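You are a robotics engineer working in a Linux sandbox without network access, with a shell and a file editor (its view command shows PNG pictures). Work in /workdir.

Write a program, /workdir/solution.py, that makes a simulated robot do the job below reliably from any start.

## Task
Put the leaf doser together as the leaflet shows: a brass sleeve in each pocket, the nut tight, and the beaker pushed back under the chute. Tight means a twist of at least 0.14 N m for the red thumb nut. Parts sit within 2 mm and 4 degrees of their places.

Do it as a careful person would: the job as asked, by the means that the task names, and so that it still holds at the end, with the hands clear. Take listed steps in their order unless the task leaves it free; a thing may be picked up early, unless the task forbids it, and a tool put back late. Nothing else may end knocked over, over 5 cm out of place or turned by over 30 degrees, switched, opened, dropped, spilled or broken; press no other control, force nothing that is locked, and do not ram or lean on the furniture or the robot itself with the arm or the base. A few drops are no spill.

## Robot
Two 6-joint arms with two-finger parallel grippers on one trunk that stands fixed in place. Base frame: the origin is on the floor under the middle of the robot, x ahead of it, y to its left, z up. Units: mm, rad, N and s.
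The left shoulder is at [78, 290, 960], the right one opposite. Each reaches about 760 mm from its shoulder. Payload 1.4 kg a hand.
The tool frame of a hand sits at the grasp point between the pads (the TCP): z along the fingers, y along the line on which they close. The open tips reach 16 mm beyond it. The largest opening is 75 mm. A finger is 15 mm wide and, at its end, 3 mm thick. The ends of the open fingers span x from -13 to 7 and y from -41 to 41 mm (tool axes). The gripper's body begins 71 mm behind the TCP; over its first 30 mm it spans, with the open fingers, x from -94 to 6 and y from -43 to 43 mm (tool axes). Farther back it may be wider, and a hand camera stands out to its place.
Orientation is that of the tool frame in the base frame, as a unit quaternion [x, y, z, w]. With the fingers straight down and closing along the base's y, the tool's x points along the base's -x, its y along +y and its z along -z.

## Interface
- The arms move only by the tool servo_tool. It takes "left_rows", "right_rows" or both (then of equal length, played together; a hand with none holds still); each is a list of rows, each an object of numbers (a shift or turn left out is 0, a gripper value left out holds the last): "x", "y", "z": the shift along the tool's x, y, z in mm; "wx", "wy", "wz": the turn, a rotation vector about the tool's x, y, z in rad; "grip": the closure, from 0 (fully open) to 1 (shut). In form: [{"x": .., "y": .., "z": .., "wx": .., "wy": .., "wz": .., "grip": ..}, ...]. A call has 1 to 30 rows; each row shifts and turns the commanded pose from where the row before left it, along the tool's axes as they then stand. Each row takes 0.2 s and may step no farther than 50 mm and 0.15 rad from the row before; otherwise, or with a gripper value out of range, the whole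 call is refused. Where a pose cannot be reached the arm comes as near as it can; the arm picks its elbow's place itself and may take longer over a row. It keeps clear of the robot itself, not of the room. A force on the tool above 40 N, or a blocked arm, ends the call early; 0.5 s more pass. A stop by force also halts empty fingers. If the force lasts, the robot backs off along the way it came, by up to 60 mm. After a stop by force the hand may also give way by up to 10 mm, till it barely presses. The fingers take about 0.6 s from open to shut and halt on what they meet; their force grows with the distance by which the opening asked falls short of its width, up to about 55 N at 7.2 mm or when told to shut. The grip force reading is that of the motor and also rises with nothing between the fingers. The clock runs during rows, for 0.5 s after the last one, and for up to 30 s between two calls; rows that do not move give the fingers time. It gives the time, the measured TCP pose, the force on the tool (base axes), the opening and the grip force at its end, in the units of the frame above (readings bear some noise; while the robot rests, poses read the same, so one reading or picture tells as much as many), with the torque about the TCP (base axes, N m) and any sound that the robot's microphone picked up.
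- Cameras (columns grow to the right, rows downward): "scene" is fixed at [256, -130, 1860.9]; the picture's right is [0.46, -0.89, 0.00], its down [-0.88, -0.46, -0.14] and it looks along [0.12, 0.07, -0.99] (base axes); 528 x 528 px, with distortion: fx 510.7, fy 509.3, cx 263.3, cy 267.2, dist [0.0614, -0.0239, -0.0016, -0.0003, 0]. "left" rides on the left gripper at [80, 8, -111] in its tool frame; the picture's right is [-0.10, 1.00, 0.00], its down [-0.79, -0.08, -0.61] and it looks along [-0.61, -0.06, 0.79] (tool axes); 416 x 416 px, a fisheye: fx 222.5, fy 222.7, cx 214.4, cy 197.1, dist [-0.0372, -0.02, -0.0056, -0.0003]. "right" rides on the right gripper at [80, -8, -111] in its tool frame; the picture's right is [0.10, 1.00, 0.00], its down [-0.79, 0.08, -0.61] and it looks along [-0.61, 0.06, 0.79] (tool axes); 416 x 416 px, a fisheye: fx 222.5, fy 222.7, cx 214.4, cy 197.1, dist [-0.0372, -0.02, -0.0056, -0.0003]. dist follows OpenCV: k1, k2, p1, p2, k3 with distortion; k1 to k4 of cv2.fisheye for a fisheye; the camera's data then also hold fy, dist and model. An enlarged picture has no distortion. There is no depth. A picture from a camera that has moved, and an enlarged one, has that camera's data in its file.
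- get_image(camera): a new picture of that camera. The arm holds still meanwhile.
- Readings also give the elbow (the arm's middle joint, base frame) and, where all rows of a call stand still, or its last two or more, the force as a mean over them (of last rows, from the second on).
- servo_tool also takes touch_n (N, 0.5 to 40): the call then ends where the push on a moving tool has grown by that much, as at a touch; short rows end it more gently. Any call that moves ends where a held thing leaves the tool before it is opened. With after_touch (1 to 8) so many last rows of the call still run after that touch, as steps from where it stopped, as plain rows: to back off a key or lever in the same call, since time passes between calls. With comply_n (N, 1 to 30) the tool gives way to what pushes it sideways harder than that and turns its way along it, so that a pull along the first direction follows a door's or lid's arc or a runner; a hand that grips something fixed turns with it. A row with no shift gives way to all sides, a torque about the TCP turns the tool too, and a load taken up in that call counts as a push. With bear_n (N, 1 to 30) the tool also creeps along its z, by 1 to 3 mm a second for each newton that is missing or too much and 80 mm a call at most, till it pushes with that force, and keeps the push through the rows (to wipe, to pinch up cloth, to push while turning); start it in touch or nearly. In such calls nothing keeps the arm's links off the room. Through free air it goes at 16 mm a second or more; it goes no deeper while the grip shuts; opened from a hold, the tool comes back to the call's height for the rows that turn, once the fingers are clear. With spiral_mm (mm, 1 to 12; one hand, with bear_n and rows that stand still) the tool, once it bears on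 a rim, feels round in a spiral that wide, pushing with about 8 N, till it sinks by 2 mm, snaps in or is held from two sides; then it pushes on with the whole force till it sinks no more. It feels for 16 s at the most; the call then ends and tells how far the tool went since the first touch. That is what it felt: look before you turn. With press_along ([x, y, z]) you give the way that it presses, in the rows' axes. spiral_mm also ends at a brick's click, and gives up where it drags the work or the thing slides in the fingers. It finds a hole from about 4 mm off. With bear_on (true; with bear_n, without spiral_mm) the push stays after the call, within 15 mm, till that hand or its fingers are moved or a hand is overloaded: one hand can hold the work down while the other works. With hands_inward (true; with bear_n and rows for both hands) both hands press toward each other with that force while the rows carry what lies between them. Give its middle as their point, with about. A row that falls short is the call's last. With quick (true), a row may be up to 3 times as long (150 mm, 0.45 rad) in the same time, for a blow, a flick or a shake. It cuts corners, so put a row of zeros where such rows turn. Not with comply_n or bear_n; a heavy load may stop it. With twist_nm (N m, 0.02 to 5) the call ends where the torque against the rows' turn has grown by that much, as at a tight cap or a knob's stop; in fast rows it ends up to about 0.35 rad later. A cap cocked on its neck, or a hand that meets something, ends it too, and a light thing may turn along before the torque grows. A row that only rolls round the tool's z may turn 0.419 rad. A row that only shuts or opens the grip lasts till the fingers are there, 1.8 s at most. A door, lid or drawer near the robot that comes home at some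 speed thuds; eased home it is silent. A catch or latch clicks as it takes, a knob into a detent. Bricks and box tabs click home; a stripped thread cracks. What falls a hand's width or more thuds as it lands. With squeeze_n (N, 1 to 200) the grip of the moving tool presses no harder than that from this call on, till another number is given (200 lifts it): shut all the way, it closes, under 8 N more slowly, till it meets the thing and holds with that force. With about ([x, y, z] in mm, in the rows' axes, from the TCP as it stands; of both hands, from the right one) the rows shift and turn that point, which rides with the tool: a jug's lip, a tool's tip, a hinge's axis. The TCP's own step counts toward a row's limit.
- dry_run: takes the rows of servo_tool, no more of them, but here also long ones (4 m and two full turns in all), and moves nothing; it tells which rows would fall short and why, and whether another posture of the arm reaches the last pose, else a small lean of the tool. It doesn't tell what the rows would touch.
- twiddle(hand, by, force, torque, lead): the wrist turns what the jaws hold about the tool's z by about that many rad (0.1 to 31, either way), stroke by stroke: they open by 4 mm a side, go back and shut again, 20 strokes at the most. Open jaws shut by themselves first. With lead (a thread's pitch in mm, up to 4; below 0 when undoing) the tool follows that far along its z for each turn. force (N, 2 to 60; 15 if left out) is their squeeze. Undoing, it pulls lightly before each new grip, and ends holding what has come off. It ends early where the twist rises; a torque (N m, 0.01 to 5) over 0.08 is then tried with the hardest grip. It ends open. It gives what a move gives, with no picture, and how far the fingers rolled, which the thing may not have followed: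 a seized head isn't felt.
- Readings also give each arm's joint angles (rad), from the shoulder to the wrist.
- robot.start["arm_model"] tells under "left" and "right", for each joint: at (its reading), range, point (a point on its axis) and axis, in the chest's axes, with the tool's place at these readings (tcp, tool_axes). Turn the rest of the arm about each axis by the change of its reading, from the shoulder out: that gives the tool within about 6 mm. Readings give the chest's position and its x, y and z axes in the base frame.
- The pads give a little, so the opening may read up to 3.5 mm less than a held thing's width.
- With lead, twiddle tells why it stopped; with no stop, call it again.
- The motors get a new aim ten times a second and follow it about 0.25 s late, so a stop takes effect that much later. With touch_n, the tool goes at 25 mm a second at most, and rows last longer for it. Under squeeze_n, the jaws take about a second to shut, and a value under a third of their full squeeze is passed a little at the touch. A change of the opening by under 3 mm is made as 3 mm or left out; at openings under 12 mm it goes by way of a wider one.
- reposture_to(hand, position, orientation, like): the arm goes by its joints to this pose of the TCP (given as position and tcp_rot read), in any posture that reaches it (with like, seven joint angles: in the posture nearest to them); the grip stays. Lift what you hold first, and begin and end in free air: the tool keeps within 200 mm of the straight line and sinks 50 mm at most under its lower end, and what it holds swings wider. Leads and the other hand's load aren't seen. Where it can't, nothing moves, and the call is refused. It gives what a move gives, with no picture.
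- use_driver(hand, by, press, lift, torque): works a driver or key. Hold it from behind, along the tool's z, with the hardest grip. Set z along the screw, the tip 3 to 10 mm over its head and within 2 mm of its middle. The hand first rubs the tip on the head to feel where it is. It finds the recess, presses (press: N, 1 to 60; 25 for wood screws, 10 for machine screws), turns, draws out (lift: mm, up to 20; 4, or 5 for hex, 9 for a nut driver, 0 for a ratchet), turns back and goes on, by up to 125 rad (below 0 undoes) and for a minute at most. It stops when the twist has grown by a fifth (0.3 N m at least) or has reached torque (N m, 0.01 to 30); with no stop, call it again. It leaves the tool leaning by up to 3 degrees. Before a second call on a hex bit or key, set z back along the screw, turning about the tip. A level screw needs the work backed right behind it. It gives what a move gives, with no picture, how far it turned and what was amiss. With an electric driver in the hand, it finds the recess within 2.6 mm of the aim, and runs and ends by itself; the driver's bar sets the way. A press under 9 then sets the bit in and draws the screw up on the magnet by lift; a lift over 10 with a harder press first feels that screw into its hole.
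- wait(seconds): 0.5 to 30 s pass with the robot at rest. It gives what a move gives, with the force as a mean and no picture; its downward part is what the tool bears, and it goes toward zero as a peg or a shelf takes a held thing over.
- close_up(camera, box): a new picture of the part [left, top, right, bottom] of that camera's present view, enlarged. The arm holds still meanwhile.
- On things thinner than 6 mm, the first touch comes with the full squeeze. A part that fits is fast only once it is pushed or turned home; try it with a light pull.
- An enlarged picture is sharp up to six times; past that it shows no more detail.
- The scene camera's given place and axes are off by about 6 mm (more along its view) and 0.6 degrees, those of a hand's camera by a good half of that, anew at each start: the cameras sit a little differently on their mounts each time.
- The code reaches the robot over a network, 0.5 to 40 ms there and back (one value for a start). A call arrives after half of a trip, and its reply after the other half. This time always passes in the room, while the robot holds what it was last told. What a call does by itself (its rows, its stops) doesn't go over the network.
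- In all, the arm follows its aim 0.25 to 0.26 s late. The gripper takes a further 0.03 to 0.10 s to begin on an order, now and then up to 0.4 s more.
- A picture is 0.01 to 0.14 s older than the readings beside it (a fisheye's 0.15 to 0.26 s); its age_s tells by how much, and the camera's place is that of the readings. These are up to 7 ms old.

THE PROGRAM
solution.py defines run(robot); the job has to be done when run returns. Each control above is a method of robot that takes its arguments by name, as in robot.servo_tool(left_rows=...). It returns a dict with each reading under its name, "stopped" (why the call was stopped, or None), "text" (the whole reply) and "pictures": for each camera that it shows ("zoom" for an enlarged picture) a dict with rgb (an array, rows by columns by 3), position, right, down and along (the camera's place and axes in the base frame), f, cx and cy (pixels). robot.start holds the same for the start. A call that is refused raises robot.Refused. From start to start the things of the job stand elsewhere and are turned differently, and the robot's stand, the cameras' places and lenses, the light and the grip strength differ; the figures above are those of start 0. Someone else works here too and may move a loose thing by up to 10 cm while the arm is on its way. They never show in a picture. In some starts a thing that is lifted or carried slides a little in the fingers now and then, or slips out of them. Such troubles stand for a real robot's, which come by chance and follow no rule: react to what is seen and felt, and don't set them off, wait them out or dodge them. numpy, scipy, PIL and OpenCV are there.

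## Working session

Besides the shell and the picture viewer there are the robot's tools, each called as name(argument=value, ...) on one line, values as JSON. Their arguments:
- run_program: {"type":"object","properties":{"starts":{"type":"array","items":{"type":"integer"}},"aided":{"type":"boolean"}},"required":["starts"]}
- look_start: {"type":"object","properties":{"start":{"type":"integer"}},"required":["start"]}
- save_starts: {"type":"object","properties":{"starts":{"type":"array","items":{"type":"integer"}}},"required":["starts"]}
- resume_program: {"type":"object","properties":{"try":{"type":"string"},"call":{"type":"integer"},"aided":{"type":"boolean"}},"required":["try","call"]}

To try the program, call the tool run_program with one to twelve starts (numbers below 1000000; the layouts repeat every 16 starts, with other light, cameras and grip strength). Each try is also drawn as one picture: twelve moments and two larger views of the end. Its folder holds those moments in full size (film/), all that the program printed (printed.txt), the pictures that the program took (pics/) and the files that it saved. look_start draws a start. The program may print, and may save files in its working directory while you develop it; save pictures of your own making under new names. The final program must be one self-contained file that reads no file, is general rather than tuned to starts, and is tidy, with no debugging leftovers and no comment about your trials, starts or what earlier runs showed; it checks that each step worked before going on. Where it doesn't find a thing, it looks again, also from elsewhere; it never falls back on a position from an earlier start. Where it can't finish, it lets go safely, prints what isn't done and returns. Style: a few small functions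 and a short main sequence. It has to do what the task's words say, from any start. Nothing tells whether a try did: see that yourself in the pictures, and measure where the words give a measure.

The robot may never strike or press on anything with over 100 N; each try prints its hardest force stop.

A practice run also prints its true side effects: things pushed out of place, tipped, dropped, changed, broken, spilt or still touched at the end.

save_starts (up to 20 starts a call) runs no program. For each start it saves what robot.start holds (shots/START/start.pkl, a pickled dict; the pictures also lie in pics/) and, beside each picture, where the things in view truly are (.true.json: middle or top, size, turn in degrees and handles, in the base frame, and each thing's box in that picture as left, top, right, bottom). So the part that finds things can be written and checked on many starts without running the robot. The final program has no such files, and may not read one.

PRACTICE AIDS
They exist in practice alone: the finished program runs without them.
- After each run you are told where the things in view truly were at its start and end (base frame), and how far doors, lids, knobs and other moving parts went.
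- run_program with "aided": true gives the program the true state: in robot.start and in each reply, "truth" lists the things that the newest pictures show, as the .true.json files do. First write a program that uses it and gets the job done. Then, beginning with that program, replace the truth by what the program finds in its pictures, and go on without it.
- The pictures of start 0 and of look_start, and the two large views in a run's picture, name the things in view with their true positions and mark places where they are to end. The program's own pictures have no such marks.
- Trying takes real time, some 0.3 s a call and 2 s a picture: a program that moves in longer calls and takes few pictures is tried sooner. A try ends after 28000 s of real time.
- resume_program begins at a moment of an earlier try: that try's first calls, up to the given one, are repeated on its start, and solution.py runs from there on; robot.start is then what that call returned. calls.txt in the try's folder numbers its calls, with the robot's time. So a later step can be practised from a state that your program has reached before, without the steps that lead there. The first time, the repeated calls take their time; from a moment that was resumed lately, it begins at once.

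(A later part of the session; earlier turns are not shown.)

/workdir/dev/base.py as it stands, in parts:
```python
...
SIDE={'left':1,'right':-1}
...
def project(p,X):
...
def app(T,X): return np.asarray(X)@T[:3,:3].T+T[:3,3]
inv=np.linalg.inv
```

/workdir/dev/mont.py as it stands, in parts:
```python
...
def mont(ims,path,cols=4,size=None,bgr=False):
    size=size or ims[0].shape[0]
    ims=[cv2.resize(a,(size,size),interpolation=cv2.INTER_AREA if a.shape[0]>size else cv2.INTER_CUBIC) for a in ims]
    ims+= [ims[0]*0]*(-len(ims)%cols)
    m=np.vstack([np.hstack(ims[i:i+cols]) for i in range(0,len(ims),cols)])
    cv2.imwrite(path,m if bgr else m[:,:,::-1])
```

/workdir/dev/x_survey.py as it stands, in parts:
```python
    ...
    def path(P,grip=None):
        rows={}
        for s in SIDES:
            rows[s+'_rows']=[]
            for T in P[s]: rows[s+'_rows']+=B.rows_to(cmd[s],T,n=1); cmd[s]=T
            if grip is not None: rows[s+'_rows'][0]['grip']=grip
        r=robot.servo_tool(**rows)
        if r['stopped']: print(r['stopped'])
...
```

run_program(starts=[8,15,6,17,18,19,20,21,23,25,26,27])

```text
start 8: the program ran to its end; ended at 15 s after 21 calls; force stops 0; side effects: none; picture: runs/010_start8/film.png
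truly, at the start (base frame, mm): copper chute middle [352.0, 77.0, 759.0], turned -1.0 degrees; dosing wheel middle [529.0, 111.0, 761.0], turned 78.0 degrees; brass dosing sleeve middle [311.0, 136.0, 744.0], turned -92.0 degrees; brass dosing sleeve middle [464.0, 241.0, 755.0], turned -150.0 degrees; brass dosing sleeve middle [393.0, 359.0, 745.0], turned 158.0 degrees; brass dosing sleeve middle [428.0, 329.0, 745.0], turned -2.0 degrees; brass dosing sleeve middle [506.0, 336.0, 745.0], turned -46.0 degrees; wheel cover middle [540.0, -251.0, 754.0], turned 156.0 degrees; steel hopper middle [518.0, -415.0, 797.0], turned 166.0 degrees; hopper lid middle [341.0, -407.0, 754.0], turned 64.0 degrees; catch beaker middle [371.0, -260.0, 761.0], turned -90.0 degrees; red thumb nut middle [380.0, -194.0, 756.0], turned -128.0 degrees; doser stand middle [455.0, -60.0, 824.0], turned -90.0 degrees; doser board middle [465.0, -60.0, 745.0], turned -90.0 degrees
truly, at the end (base frame, mm): copper chute middle [352.0, 77.0, 759.0], turned -1.0 degrees; dosing wheel middle [529.0, 111.0, 761.0], turned 78.0 degrees; brass dosing sleeve middle [311.0, 136.0, 744.0], turned -92.0 degrees; brass dosing sleeve middle [464.0, 241.0, 755.0], turned -150.0 degrees; brass dosing sleeve middle [393.0, 359.0, 745.0], turned 158.0 degrees; brass dosing sleeve middle [428.0, 329.0, 745.0], turned -2.0 degrees; brass dosing sleeve middle [506.0, 336.0, 745.0], turned -46.0 degrees; wheel cover middle [540.0, -251.0, 754.0], turned 156.0 degrees; steel hopper middle [518.0, -415.0, 797.0], turned 166.0 degrees; hopper lid middle [341.0, -407.0, 754.0], turned 64.0 degrees; catch beaker middle [371.0, -260.0, 761.0], turned -90.0 degrees; red thumb nut middle [380.0, -194.0, 756.0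], turned -128.0 degrees

start 15: the program ran to its end; ended at 16 s after 22 calls; force stops 0; side effects: none; picture: runs/010_start15/film.png
truly, at the start (base frame, mm): copper chute middle [440.0, 75.0, 759.0], turned -90.0 degrees; dosing wheel middle [550.0, 140.0, 761.0], turned -90.0 degrees; brass dosing sleeve middle [430.0, 140.0, 755.0], turned -90.0 degrees; brass dosing sleeve middle [430.0, 202.0, 755.0], turned -90.0 degrees; brass dosing sleeve middle [454.0, 361.0, 745.0], turned -19.0 degrees; brass dosing sleeve middle [572.0, 272.0, 755.0], turned 88.0 degrees; brass dosing sleeve middle [657.0, 207.0, 745.0], turned -122.0 degrees; wheel cover middle [547.0, -232.0, 754.0], turned -98.0 degrees; steel hopper middle [629.0, -360.0, 797.0], turned 178.0 degrees; hopper lid middle [430.0, -387.0, 754.0], turned -45.0 degrees; catch beaker middle [416.0, -245.0, 761.0], turned -139.0 degrees; red thumb nut middle [425.0, -185.0, 756.0], turned -90.0 degrees; doser stand middle [505.0, -60.0, 824.0], turned -90.0 degrees; doser board middle [515.0, -60.0, 745.0], turned -90.0 degrees
truly, at the end (base frame, mm): copper chute middle [440.0, 75.0, 759.0], turned -90.0 degrees; dosing wheel middle [550.0, 140.0, 761.0], turned -90.0 degrees; brass dosing sleeve middle [430.0, 140.0, 755.0], turned -90.0 degrees; brass dosing sleeve middle [430.0, 202.0, 755.0], turned -90.0 degrees; brass dosing sleeve middle [454.0, 361.0, 745.0], turned -19.0 degrees; brass dosing sleeve middle [572.0, 272.0, 755.0], turned 88.0 degrees; brass dosing sleeve middle [657.0, 207.0, 745.0], turned -122.0 degrees; wheel cover middle [547.0, -232.0, 754.0], turned -98.0 degrees; steel hopper middle [629.0, -360.0, 797.0], turned 178.0 degrees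; hopper lid middle [430.0, -387.0, 754.0], turned -45.0 degrees; catch beaker middle [416.0, -245.0, 761.0], turned -139.0 degrees; red thumb nut middle [425.0, -185.0, 756.0], turned -90.0 degrees

start 6: the program ran to its end; ended at 16 s after 25 calls; force stops 0; side effects: none; picture: runs/010_start6/film.png
truly, at the start (base frame, mm): copper chute middle [440.0, 175.0, 759.0], turned -90.0 degrees; dosing wheel middle [625.0, 200.0, 761.0], turned -170.0 degrees; brass dosing sleeve middle [515.0, 204.0, 755.0], turned -55.0 degrees; brass dosing sleeve middle [481.0, 295.0, 755.0], turned 135.0 degrees; brass dosing sleeve middle [548.0, 434.0, 745.0], turned -71.0 degrees; brass dosing sleeve middle [436.0, 460.0, 745.0], turned 6.0 degrees; brass dosing sleeve middle [603.0, 346.0, 755.0], turned 3.0 degrees; wheel cover middle [547.0, -132.0, 754.0], turned -98.0 degrees; steel hopper middle [572.0, -286.0, 797.0], turned 70.0 degrees; hopper lid middle [431.0, -315.0, 754.0], turned 62.0 degrees; catch beaker middle [383.0, -156.0, 758.0], turned 143.0 degrees; red thumb nut middle [355.0, -77.0, 745.0], turned 87.0 degrees; doser stand middle [504.0, 40.0, 824.0], turned -90.0 degrees; doser board middle [515.0, 40.0, 745.0], turned -90.0 degrees
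truly, at the end (base frame, mm): copper chute middle [440.0, 175.0, 759.0], turned -90.0 degrees; dosing wheel middle [625.0, 200.0, 761.0], turned -170.0 degrees; brass dosing sleeve middle [515.0, 204.0, 755.0], turned -55.0 degrees; brass dosing sleeve middle [481.0, 295.0, 755.0], turned 135.0 degrees; brass dosing sleeve middle [548.0, 434.0, 745.0], turned -71.0 degrees; brass dosing sleeve middle [436.0, 460.0, 745.0], turned 6.0 degrees; brass dosing sleeve middle [603.0, 346.0, 755.0], turned 3.0 degrees; wheel cover middle [547.0, -132.0, 754.0], turned -98.0 degrees; steel hopper middle [572.0, -286.0, 797.0], turned 70.0 degrees; hopper lid middle [431.0, -315.0, 754.0], turned 62.0 degrees; catch beaker middle [383.0, -156.0, 758.0], turned 143.0 degrees; red thumb nut middle [355.0, -77.0, 745.0], turned 87.0 degrees

start 17: the program ran to its end; ended at 15 s after 25 calls; force stops 0; side effects: none; picture: runs/010_start17/film.png
truly, at the start (base frame, mm): copper chute middle [390.0, 175.0, 759.0], turned -90.0 degrees; dosing wheel middle [526.0, 259.0, 761.0], turned 164.0 degrees; brass dosing sleeve middle [311.0, 253.0, 744.0], turned -95.0 degrees; brass dosing sleeve middle [442.0, 446.0, 745.0], turned 89.0 degrees; brass dosing sleeve middle [569.0, 419.0, 745.0], turned -108.0 degrees; brass dosing sleeve middle [445.0, 382.0, 755.0], turned -27.0 degrees; brass dosing sleeve middle [504.0, 433.0, 745.0], turned 152.0 degrees; wheel cover middle [497.0, -132.0, 754.0], turned -98.0 degrees; steel hopper middle [478.0, -370.0, 765.0], turned 109.0 degrees; hopper lid middle [382.0, -326.0, 753.0], turned 100.0 degrees; catch beaker middle [330.0, -176.0, 757.0], turned 128.0 degrees; red thumb nut middle [375.0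, -85.0, 756.0], turned -90.0 degrees; doser stand middle [455.0, 40.0, 824.0], turned -90.0 degrees; doser board middle [465.0, 40.0, 745.0], turned -90.0 degrees
truly, at the end (base frame, mm): copper chute middle [390.0, 175.0, 759.0], turned -90.0 degrees; dosing wheel middle [526.0, 259.0, 761.0], turned 164.0 degrees; brass dosing sleeve middle [311.0, 253.0, 744.0], turned -95.0 degrees; brass dosing sleeve middle [442.0, 446.0, 745.0], turned 89.0 degrees; brass dosing sleeve middle [569.0, 419.0, 745.0], turned -108.0 degrees; brass dosing sleeve middle [445.0, 382.0, 755.0], turned -27.0 degrees; brass dosing sleeve middle [504.0, 433.0, 745.0], turned 152.0 degrees; wheel cover middle [497.0, -132.0, 754.0], turned -98.0 degrees; steel hopper middle [478.0, -370.0, 765.0], turned 109.0 degrees; hopper lid middle [382.0, -326.0, 753.0], turned 100.0 degrees; catch beaker middle [330.0, -176.0, 757.0], turned 128.0 degrees; red thumb nut middle [375.0, -85.0, 756.0], turned -90.0 degrees

start 18: the program ran to its end; ended at 15 s after 26 calls; force stops 0; side effects: none; picture: runs/010_start18/film.png
truly, at the start (base frame, mm): copper chute middle [390.0, 225.0, 759.0], turned -90.0 degrees; dosing wheel middle [499.0, 262.0, 761.0], turned -73.0 degrees; brass dosing sleeve middle [377.0, 310.0, 755.0], turned 40.0 degrees; brass dosing sleeve middle [396.0, 396.0, 755.0], turned 35.0 degrees; brass dosing sleeve middle [603.0, 397.0, 745.0], turned 81.0 degrees; brass dosing sleeve middle [510.0, 474.0, 745.0], turned -165.0 degrees; brass dosing sleeve middle [434.0, 484.0, 744.0], turned 178.0 degrees; wheel cover middle [540.0, -109.0, 754.0], turned -114.0 degrees; steel hopper middle [533.0, -324.0, 762.0], turned 9.0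 degrees; hopper lid middle [336.0, -261.0, 752.0], turned -132.0 degrees; catch beaker middle [334.0, -92.0, 758.0], turned 52.0 degrees; red thumb nut middle [408.0, -120.0, 756.0], turned -53.0 degrees; doser stand middle [455.0, 90.0, 824.0], turned -90.0 degrees; doser board middle [465.0, 90.0, 745.0], turned -90.0 degrees
truly, at the end (base frame, mm): copper chute middle [390.0, 225.0, 759.0], turned -90.0 degrees; dosing wheel middle [499.0, 262.0, 761.0], turned -73.0 degrees; brass dosing sleeve middle [377.0, 310.0, 755.0], turned 40.0 degrees; brass dosing sleeve middle [396.0, 396.0, 755.0], turned 35.0 degrees; brass dosing sleeve middle [603.0, 397.0, 745.0], turned 81.0 degrees; brass dosing sleeve middle [510.0, 474.0, 745.0], turned -165.0 degrees; brass dosing sleeve middle [434.0, 484.0, 744.0], turned 178.0 degrees; wheel cover middle [540.0, -109.0, 754.0], turned -114.0 degrees; steel hopper middle [533.0, -324.0, 762.0], turned 9.0 degrees; hopper lid middle [336.0, -261.0, 752.0], turned -132.0 degrees; catch beaker middle [334.0, -92.0, 758.0], turned 52.0 degrees; red thumb nut middle [408.0, -120.0, 756.0], turned -53.0 degrees

start 19: the program ran to its end; ended at 15 s after 26 calls; force stops 0; side effects: none; picture: runs/010_start19/film.png
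truly, at the start (base frame, mm): copper chute middle [452.0, 105.0, 759.0], turned 38.0 degrees; dosing wheel middle [692.0, 158.0, 760.0], turned 177.0 degrees; brass dosing sleeve middle [480.0, 190.0, 755.0], turned -90.0 degrees; brass dosing sleeve middle [576.0, 241.0, 755.0], turned 114.0 degrees; brass dosing sleeve middle [476.0, 366.0, 745.0], turned 134.0 degrees; brass dosing sleeve middle [648.0, 366.0, 745.0], turned 178.0 degrees; brass dosing sleeve middle [578.0, 321.0, 755.0], turned 13.0 degrees; wheel cover middle [650.0, -201.0, 754.0], turned -130.0 degrees; steel hopper middle [595.0, -369.0, 797.0], turned 60.0 degrees; hopper lid middle [458.0, -332.0, 754.0], turned 26.0 degrees; catch beaker middle [471.0, -210.0, 761.0], turned -90.0 degrees; red thumb nut middle [512.0, -153.0, 756.0], turned 18.0 degrees
truly, at the end (base frame, mm): copper chute middle [452.0, 105.0, 759.0], turned 38.0 degrees; dosing wheel middle [692.0, 158.0, 760.0], turned 177.0 degrees; brass dosing sleeve middle [480.0, 190.0, 755.0], turned -90.0 degrees; brass dosing sleeve middle [576.0, 241.0, 755.0], turned 114.0 degrees; brass dosing sleeve middle [476.0, 366.0, 745.0], turned 134.0 degrees; brass dosing sleeve middle [648.0, 366.0, 745.0], turned 178.0 degrees; brass dosing sleeve middle [578.0, 321.0, 755.0], turned 13.0 degrees; wheel cover middle [650.0, -201.0, 754.0], turned -130.0 degrees; steel hopper middle [595.0, -369.0, 797.0], turned 60.0 degrees; hopper lid middle [458.0, -332.0, 754.0], turned 26.0 degrees; catch beaker middle [471.0, -210.0, 761.0], turned -90.0 degrees; red thumb nut middle [512.0, -153.0, 756.0], turned 18.0 degrees

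start 20: the program ran to its end; ended at 16 s after 28 calls; force stops 0; side effects: none; picture: runs/010_start20/film.png
truly, at the start (base frame, mm): copper chute middle [410.0, 254.0, 759.0], turned -33.0 degrees; dosing wheel middle [550.0, 240.0, 761.0], turned -90.0 degrees; brass dosing sleeve middle [356.0, 310.0, 744.0], turned -81.0 degrees; brass dosing sleeve middle [555.0, 426.0, 745.0], turned -146.0 degrees; brass dosing sleeve middle [628.0, 333.0, 755.0], turned -137.0 degrees; brass dosing sleeve middle [668.0, 410.0, 744.0], turned 118.0 degrees; brass dosing sleeve middle [426.0, 385.0, 755.0], turned 114.0 degrees; wheel cover middle [547.0, -132.0, 754.0], turned -98.0 degrees; steel hopper middle [574.0, -291.0, 797.0], turned -149.0 degrees; hopper lid middle [399.0, -328.0, 753.0], turned -28.0 degrees; catch beaker middle [404.0, -190.0, 761.0], turned -118.0 degrees; red thumb nut middle [416.0, -102.0, 756.0], turned 97.0 degrees; doser stand middle [505.0, 40.0, 824.0], turned -90.0 degrees; doser board middle [515.0, 40.0, 745.0], turned -90.0 degrees
truly, at the end (base frame, mm): copper chute middle [410.0, 254.0, 759.0], turned -33.0 degrees; dosing wheel middle [550.0, 240.0, 761.0], turned -90.0 degrees; brass dosing sleeve middle [356.0, 310.0, 744.0], turned -81.0 degrees; brass dosing sleeve middle [555.0, 426.0, 745.0], turned -146.0 degrees; brass dosing sleeve middle [628.0, 333.0, 755.0], turned -137.0 degrees; brass dosing sleeve middle [668.0, 410.0, 744.0], turned 118.0 degrees; brass dosing sleeve middle [426.0, 385.0, 755.0], turned 114.0 degrees; wheel cover middle [547.0, -132.0, 754.0], turned -98.0 degrees; steel hopper middle [574.0, -291.0, 797.0], turned -149.0 degrees; hopper lid middle [399.0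, -328.0, 753.0], turned -28.0 degrees; catch beaker middle [404.0, -190.0, 761.0], turned -118.0 degrees; red thumb nut middle [416.0, -102.0, 756.0], turned 97.0 degrees

start 21: the program ran to its end; ended at 15 s after 27 calls; force stops 0; side effects: none; picture: runs/010_start21/film.png
truly, at the start (base frame, mm): copper chute middle [490.0, 75.0, 759.0], turned -90.0 degrees; dosing wheel middle [600.0, 140.0, 761.0], turned -90.0 degrees; brass dosing sleeve middle [412.0, 76.0, 744.0], turned -93.0 degrees; brass dosing sleeve middle [461.0, 206.0, 755.0], turned 67.0 degrees; brass dosing sleeve middle [512.0, 248.0, 755.0], turned 111.0 degrees; brass dosing sleeve middle [571.0, 321.0, 745.0], turned 37.0 degrees; brass dosing sleeve middle [721.0, 270.0, 744.0], turned -84.0 degrees; wheel cover middle [597.0, -231.0, 754.0], turned -98.0 degrees; steel hopper middle [633.0, -399.0, 797.0], turned -5.0 degrees; hopper lid middle [478.0, -424.0, 753.0], turned 120.0 degrees; catch beaker middle [434.0, -286.0, 758.0], turned 27.0 degrees; red thumb nut middle [475.0, -185.0, 756.0], turned -90.0 degrees; doser stand middle [555.0, -60.0, 824.0], turned -90.0 degrees; doser board middle [565.0, -60.0, 745.0], turned -90.0 degrees
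truly, at the end (base frame, mm): copper chute middle [490.0, 75.0, 759.0], turned -90.0 degrees; dosing wheel middle [600.0, 140.0, 761.0], turned -90.0 degrees; brass dosing sleeve middle [412.0, 76.0, 744.0], turned -93.0 degrees; brass dosing sleeve middle [461.0, 206.0, 755.0], turned 67.0 degrees; brass dosing sleeve middle [512.0, 248.0, 755.0], turned 111.0 degrees; brass dosing sleeve middle [571.0, 321.0, 745.0], turned 37.0 degrees; brass dosing sleeve middle [721.0, 270.0, 744.0], turned -84.0 degrees; wheel cover middle [597.0, -231.0, 754.0], turned -98.0 degrees; steel hopper middle [633.0, -399.0, 797.0], turned -5.0 degrees; hopper lid middle [478.0, -424.0, 753.0], turned 120.0 degrees; catch beaker middle [434.0, -286.0, 758.0], turned 27.0 degrees; red thumb nut middle [475.0, -185.0, 756.0], turned -90.0 degrees

start 23: the program ran to its end; ended at 16 s after 22 calls; force stops 0; side effects: none; picture: runs/010_start23/film.png
truly, at the start (base frame, mm): copper chute middle [350.0, 50.0, 744.0], turned 82.0 degrees; dosing wheel middle [550.0, 140.0, 761.0], turned -90.0 degrees; brass dosing sleeve middle [355.0, 161.0, 745.0], turned 86.0 degrees; brass dosing sleeve middle [431.0, 339.0, 745.0], turned -62.0 degrees; brass dosing sleeve middle [445.0, 221.0, 755.0], turned -135.0 degrees; brass dosing sleeve middle [522.0, 277.0, 755.0], turned -38.0 degrees; brass dosing sleeve middle [629.0, 241.0, 755.0], turned 156.0 degrees; wheel cover middle [595.0, -227.0, 754.0], turned 176.0 degrees; steel hopper middle [616.0, -377.0, 797.0], turned -61.0 degrees; hopper lid middle [410.0, -380.0, 754.0], turned -111.0 degrees; catch beaker middle [407.0, -276.0, 761.0], turned -31.0 degrees; red thumb nut middle [351.0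, -154.0, 745.0], turned 86.0 degrees; doser stand middle [505.0, -60.0, 824.0], turned -90.0 degrees; doser board middle [515.0, -60.0, 745.0], turned -90.0 degrees
truly, at the end (base frame, mm): copper chute middle [350.0, 50.0, 744.0], turned 82.0 degrees; dosing wheel middle [550.0, 140.0, 761.0], turned -90.0 degrees; brass dosing sleeve middle [355.0, 161.0, 745.0], turned 86.0 degrees; brass dosing sleeve middle [431.0, 339.0, 745.0], turned -62.0 degrees; brass dosing sleeve middle [445.0, 221.0, 755.0], turned -135.0 degrees; brass dosing sleeve middle [522.0, 277.0, 755.0], turned -38.0 degrees; brass dosing sleeve middle [629.0, 241.0, 755.0], turned 156.0 degrees; wheel cover middle [595.0, -227.0, 754.0], turned 176.0 degrees; steel hopper middle [616.0, -377.0, 797.0], turned -61.0 degrees; hopper lid middle [410.0, -380.0, 754.0], turned -111.0 degrees; catch beaker middle [407.0, -276.0, 761.0], turned -31.0 degrees; red thumb nut middle [351.0, -154.0, 745.0], turned 86.0 degrees

start 25: the program ran to its end; ended at 16 s after 25 calls; force stops 0; side effects: none; picture: runs/010_start25/film.png
truly, at the start (base frame, mm): copper chute middle [356.0, 135.0, 744.0], turned -89.0 degrees; dosing wheel middle [616.0, 136.0, 761.0], turned 132.0 degrees; brass dosing sleeve middle [457.0, 146.0, 755.0], turned 141.0 degrees; brass dosing sleeve middle [577.0, 261.0, 755.0], turned -89.0 degrees; brass dosing sleeve middle [416.0, 296.0, 755.0], turned 164.0 degrees; brass dosing sleeve middle [542.0, 340.0, 744.0], turned 4.0 degrees; brass dosing sleeve middle [486.0, 322.0, 745.0], turned 63.0 degrees; wheel cover middle [547.0, -232.0, 754.0], turned -98.0 degrees; steel hopper middle [550.0, -383.0, 797.0], turned 14.0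 degrees; hopper lid middle [441.0, -403.0, 754.0], turned -169.0 degrees; catch beaker middle [421.0, -260.0, 761.0], turned -90.0 degrees; red thumb nut middle [425.0, -185.0, 756.0], turned -90.0 degrees
truly, at the end (base frame, mm): copper chute middle [356.0, 135.0, 744.0], turned -89.0 degrees; dosing wheel middle [616.0, 136.0, 761.0], turned 132.0 degrees; brass dosing sleeve middle [457.0, 146.0, 755.0], turned 141.0 degrees; brass dosing sleeve middle [577.0, 261.0, 755.0], turned -89.0 degrees; brass dosing sleeve middle [416.0, 296.0, 755.0], turned 164.0 degrees; brass dosing sleeve middle [542.0, 340.0, 744.0], turned 4.0 degrees; brass dosing sleeve middle [486.0, 322.0, 745.0], turned 63.0 degrees; wheel cover middle [547.0, -232.0, 754.0], turned -98.0 degrees; steel hopper middle [550.0, -383.0, 797.0], turned 14.0 degrees; hopper lid middle [441.0, -403.0, 754.0], turned -169.0 degrees; catch beaker middle [421.0, -260.0, 761.0], turned -90.0 degrees; red thumb nut middle [425.0, -185.0, 756.0], turned -90.0 degrees

start 26: the program ran to its end; ended at 16 s after 25 calls; force stops 0; side effects: none; picture: runs/010_start26/film.png
truly, at the start (base frame, mm): copper chute middle [500.0, 113.0, 759.0], turned 172.0 degrees; dosing wheel middle [691.0, 175.0, 761.0], turned -51.0 degrees; brass dosing sleeve middle [511.0, 174.0, 755.0], turned 148.0 degrees; brass dosing sleeve middle [542.0, 224.0, 755.0], turned -7.0 degrees; brass dosing sleeve middle [618.0, 346.0, 745.0], turned 142.0 degrees; brass dosing sleeve middle [525.0, 356.0, 745.0], turned 64.0 degrees; brass dosing sleeve middle [549.0, 275.0, 755.0], turned -94.0 degrees; wheel cover middle [647.0, -231.0, 754.0], turned -98.0 degrees; steel hopper middle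 [665.0, -350.0, 797.0], turned -90.0 degrees; hopper lid middle [511.0, -403.0, 754.0], turned 68.0 degrees; catch beaker middle [521.0, -260.0, 761.0], turned -90.0 degrees; red thumb nut middle [764.0, -360.0, 745.0], turned -82.0 degrees
truly, at the end (base frame, mm): copper chute middle [500.0, 113.0, 759.0], turned 172.0 degrees; dosing wheel middle [691.0, 175.0, 761.0], turned -51.0 degrees; brass dosing sleeve middle [511.0, 174.0, 755.0], turned 148.0 degrees; brass dosing sleeve middle [542.0, 224.0, 755.0], turned -7.0 degrees; brass dosing sleeve middle [618.0, 346.0, 745.0], turned 142.0 degrees; brass dosing sleeve middle [525.0, 356.0, 745.0], turned 64.0 degrees; brass dosing sleeve middle [549.0, 275.0, 755.0], turned -94.0 degrees; wheel cover middle [647.0, -231.0, 754.0], turned -98.0 degrees; steel hopper middle [665.0, -350.0, 797.0], turned -90.0 degrees; hopper lid middle [511.0, -403.0, 754.0], turned 68.0 degrees; catch beaker middle [521.0, -260.0, 761.0], turned -90.0 degrees; red thumb nut middle [764.0, -360.0, 745.0], turned -82.0 degrees

start 27: the program ran to its end; ended at 16 s after 24 calls; force stops 0; side effects: none; picture: runs/010_start27/film.png
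truly, at the start (base frame, mm): copper chute middle [403.0, 160.0, 759.0], turned 18.0 degrees; dosing wheel middle [577.0, 225.0, 761.0], turned 70.0 degrees; brass dosing sleeve middle [430.0, 240.0, 755.0], turned -90.0 degrees; brass dosing sleeve middle [470.0, 293.0, 755.0], turned -87.0 degrees; brass dosing sleeve middle [454.0, 433.0, 744.0], turned 175.0 degrees; brass dosing sleeve middle [664.0, 416.0, 745.0], turned 124.0 degrees; brass dosing sleeve middle [508.0, 354.0, 755.0], turned 19.0 degrees; wheel cover middle [568.0, -131.0, 754.0], turned -8.0 degrees; steel hopper middle [689.0, -297.0, 762.0], turned -102.0 degrees; hopper lid middle [385.0, -254.0, 752.0], turned -116.0 degrees; catch beaker middle [421.0, -160.0, 761.0], turned -90.0 degrees; red thumb nut middle [524.0, -260.0, 756.0], turned 49.0 degrees; doser stand middle [505.0, 40.0, 824.0], turned -90.0 degrees; doser board middle [515.0, 40.0, 745.0], turned -90.0 degrees
truly, at the end (base frame, mm): copper chute middle [403.0, 160.0, 759.0], turned 18.0 degrees; dosing wheel middle [577.0, 225.0, 761.0], turned 70.0 degrees; brass dosing sleeve middle [430.0, 240.0, 755.0], turned -90.0 degrees; brass dosing sleeve middle [470.0, 293.0, 755.0], turned -87.0 degrees; brass dosing sleeve middle [454.0, 433.0, 744.0], turned 175.0 degrees; brass dosing sleeve middle [664.0, 416.0, 745.0], turned 124.0 degrees; brass dosing sleeve middle [508.0, 354.0, 755.0], turned 19.0 degrees; wheel cover middle [568.0, -131.0, 754.0], turned -8.0 degrees; steel hopper middle [689.0, -297.0, 762.0], turned -102.0 degrees; hopper lid middle [385.0, -254.0, 752.0], turned -116.0 degrees; catch beaker middle [421.0, -160.0, 761.0], turned -90.0 degrees; red thumb nut middle [524.0, -260.0, 756.0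], turned 49.0 degrees
```

```bash
cd /workdir && python3 - <<'E'
import sys; sys.path.insert(0,'dev')
from base import *; from mont import *
ims=[]
for s in (8,15,6,17,21,26):
    L=pickle.load(open(f'runs/010_start{s}/log.pkl','rb'))
    Z=[r['pictures']['zoom'] for n,k,r in L if k.get('tag')=='tile']; A=[r['pictures']['zoom'] for n,k,r in L if k.get('tag')=='all'][0]
    k=3; im=cv2.resize(A['rgb'],None,fx=k,fy=k)//2; f=A['f']*k; c=(np.array([A['cx'],A['cy']])+.5)*k-.5
    for z in Z:
        a=f/z['f']; M=np.array([[a,0,c[0]-a*z['cx']],[0,a,c[1]-a*z['cy']]])
        cv2.warpAffine(z['rgb'],M,im.shape[:2],im,cv2.INTER_LINEAR,cv2.BORDER_TRANSPARENT)
    ims.append(im); print(s,len(Z),Z[0]['f'],Z[0]['cx'],A['f'],A['cx'],A['cy'],{k:v for k,v in L[0][2]['pictures']['scene'].items() if k in('f','cx','cy','dist')})
mont(ims,'pics/a.png',3,660)
E
```

```text
8 8 1934.5 717.8 709.3 263.1 266.6 {'f': 705.5, 'cx': 263.3, 'cy': 267.2, 'dist': array([ 0.06, -0.02, -0.  , -0.  ,  0.  ])}
15 9 1990.4 875.9 598.4 263.1 266.5 {'f': 593.5, 'cx': 263.3, 'cy': 267.2, 'dist': array([ 0.06, -0.02, -0.  , -0.  ,  0.  ])}
6 12 1944.7 661.8 485.3 263.1 266.3 {'f': 478.9, 'cx': 263.3, 'cy': 267.2, 'dist': array([ 0.06, -0.02, -0.  , -0.  ,  0.  ])}
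17 12 2137.8 794.2 467.5 263.1 266.3 {'f': 460.9, 'cx': 263.3, 'cy': 267.2, 'dist': array([ 0.06, -0.02, -0.  , -0.  ,  0.  ])}
21 14 2004.4 929.5 445.2 263.1 266.1 {'f': 437.9, 'cx': 263.3, 'cy': 267.2, 'dist': array([ 0.06, -0.02, -0.  , -0.  ,  0.  ])}
26 12 2129.0 1108.4 503.5 263.1 266.4 {'f': 497.3, 'cx': 263.3, 'cy': 267.2, 'dist': array([ 0.06, -0.02, -0.  , -0.  ,  0.  ])}
```

View /workdir/pics/a.png

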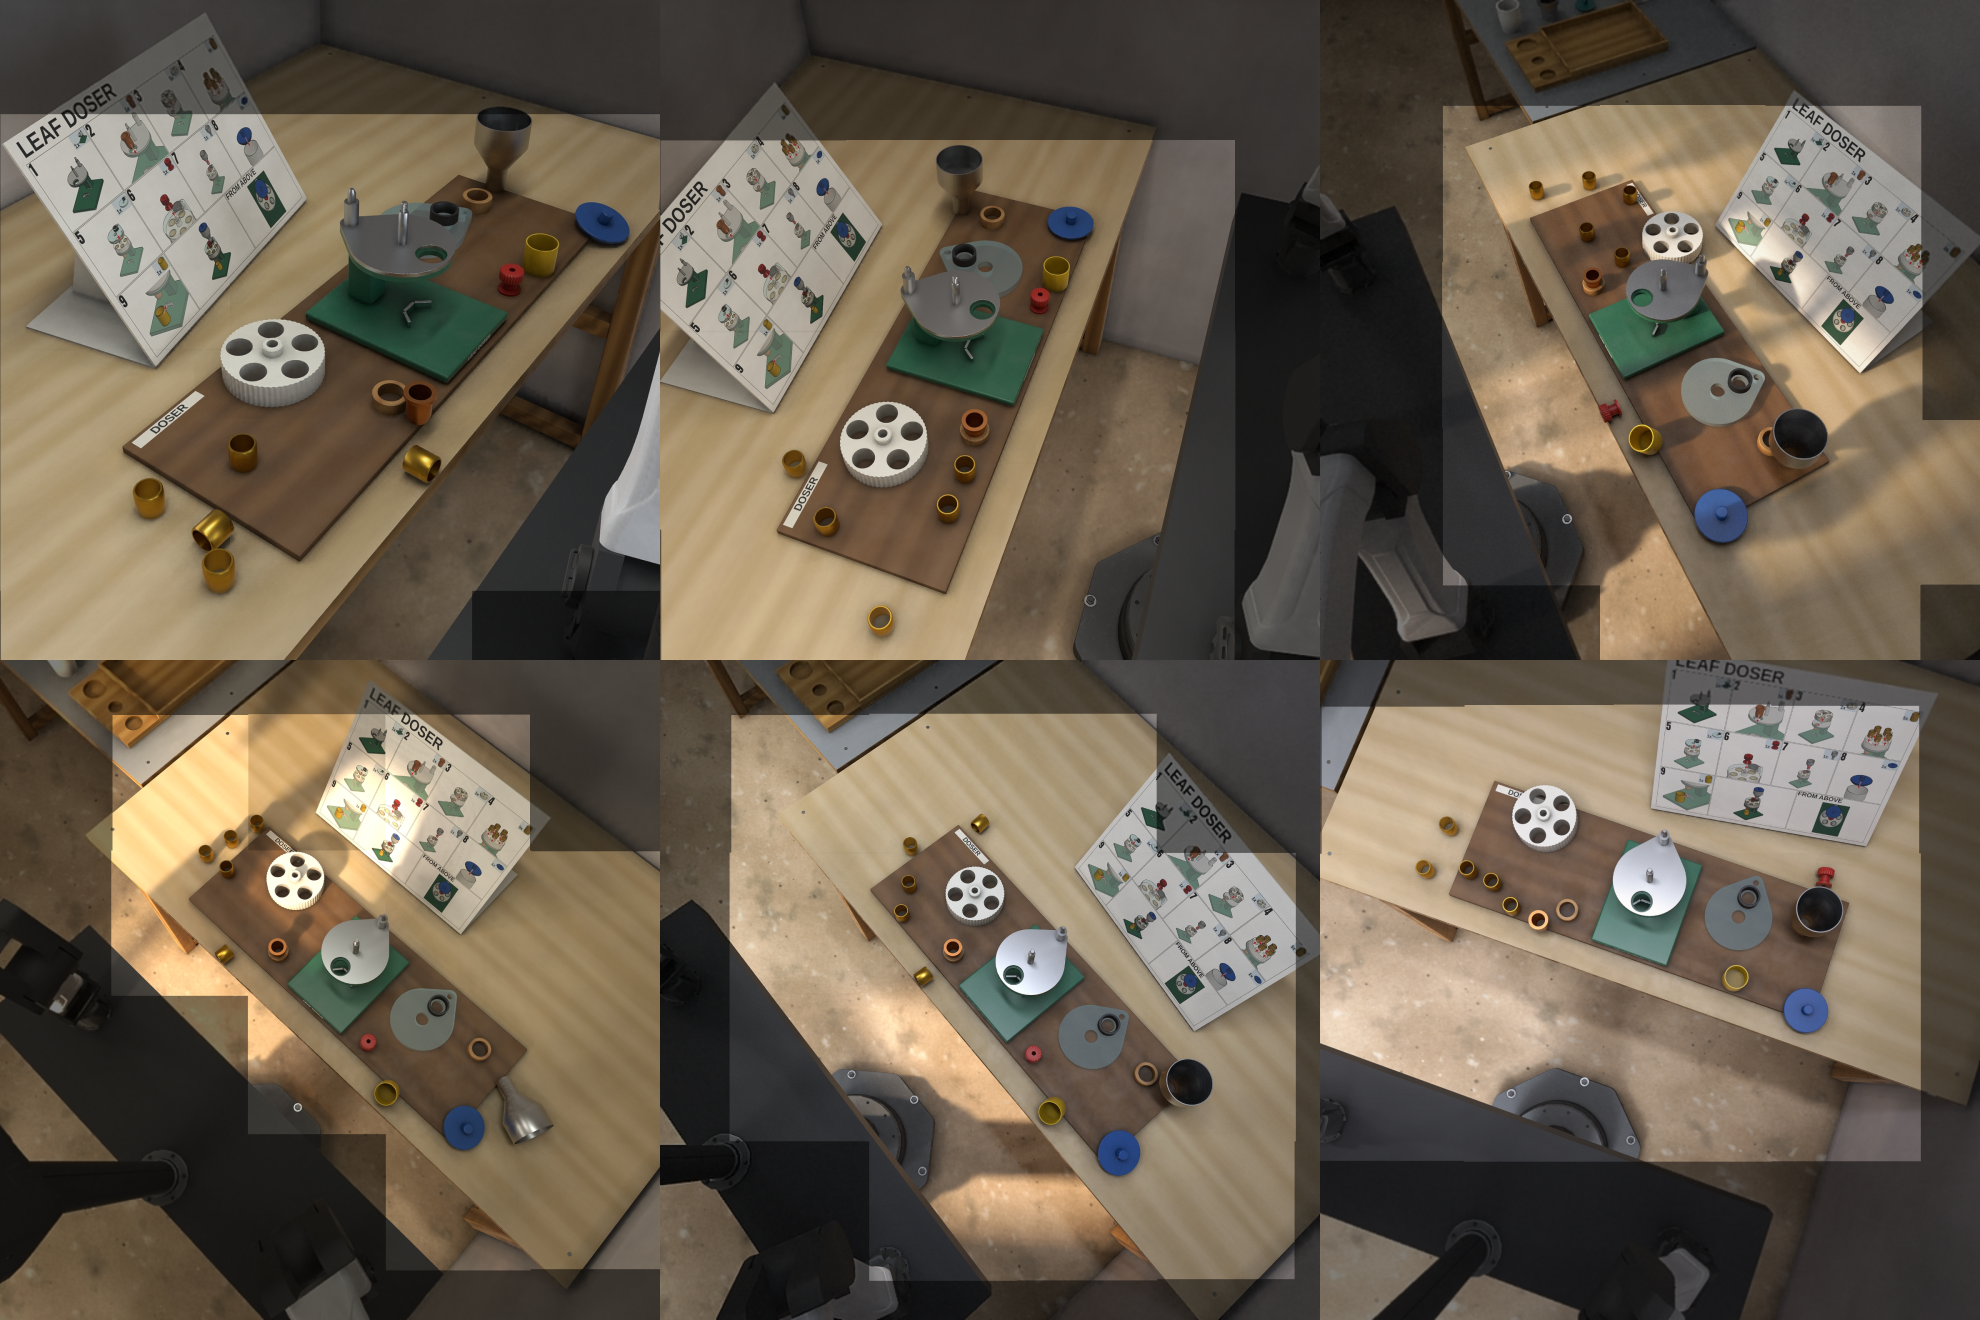

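```bash
cd /workdir && cat > dev/fing.py <<'E'
import sys; sys.path.insert(0,'dev')
from base import *; from mont import *
import glob
D=[]
for f in sorted(glob.glob('runs/010_start*/log.pkl')):
    L=pickle.load(open(f,'rb'))
    for n,k,r in L:
        if n=='servo_tool': last=r
        if k.get('tag')=='finger': D.append(dict(side=k['camera'],grip=k['grip'],gap=last[k['camera']+'_finger_gap'],mount=k['mount'],p=r['pictures']['zoom'],run=f))
if __name__=='__main__':
    for s in SIDE:
        M=np.array([d['mount'] for d in D if d['side']==s and d['grip']==0]); print(s,M.mean(0).round(4).tolist(),M.std(0).max(0))
    print([(d['gap']) for d in D[:12]])
    ims=[]
    for d in D[:6]+D[12:14]:
        im=cv2.resize(d['p']['rgb'],None,fx=1.5,fy=1.5,interpolation=cv2.INTER_CUBIC); im=(255*(im/255)**.7).astype(np.uint8)
        for g in (1,-1):
            for P,c in (([[7,0,16],[7,0,-20],[7,0,-60]],(255,0,0)),([[7,0,16],[-3,0,16],[-13,0,0],[-60,0,-71]],(0,255,0))):
                u=project(d['p'],app(inv(d['mount']),np.array(P)+[0,g*d['gap']/2,0]))*1.5
                cv2.polylines(im,[u.astype(np.int32)],False,c,1,cv2.LINE_AA)
        ims.append(im)
    mont(ims,'pics/a.png',4,500)
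E
python3 dev/fing.py
```

```text
left [[-0.0975, -0.7868, -0.6094, 80.4484], [0.9952, -0.0771, -0.0597, 8.0423], [-0.0, -0.6123, 0.7906, -109.8324], [0.0, 0.0, 0.0, 1.0]] [0.   0.   0.   0.25]
right [[0.0974, -0.7868, -0.6095, 79.9382], [0.9952, 0.077, 0.0596, -7.9175], [0.0001, -0.6124, 0.7906, -111.4083], [0.0, 0.0, 0.0, 1.0]] [0.   0.   0.   0.68]
[75.0, 75.0, 30.1, 30.4, 0.0, 0.0, 75.0, 75.0, 29.8, 30.3, 0.0, 0.0]
```

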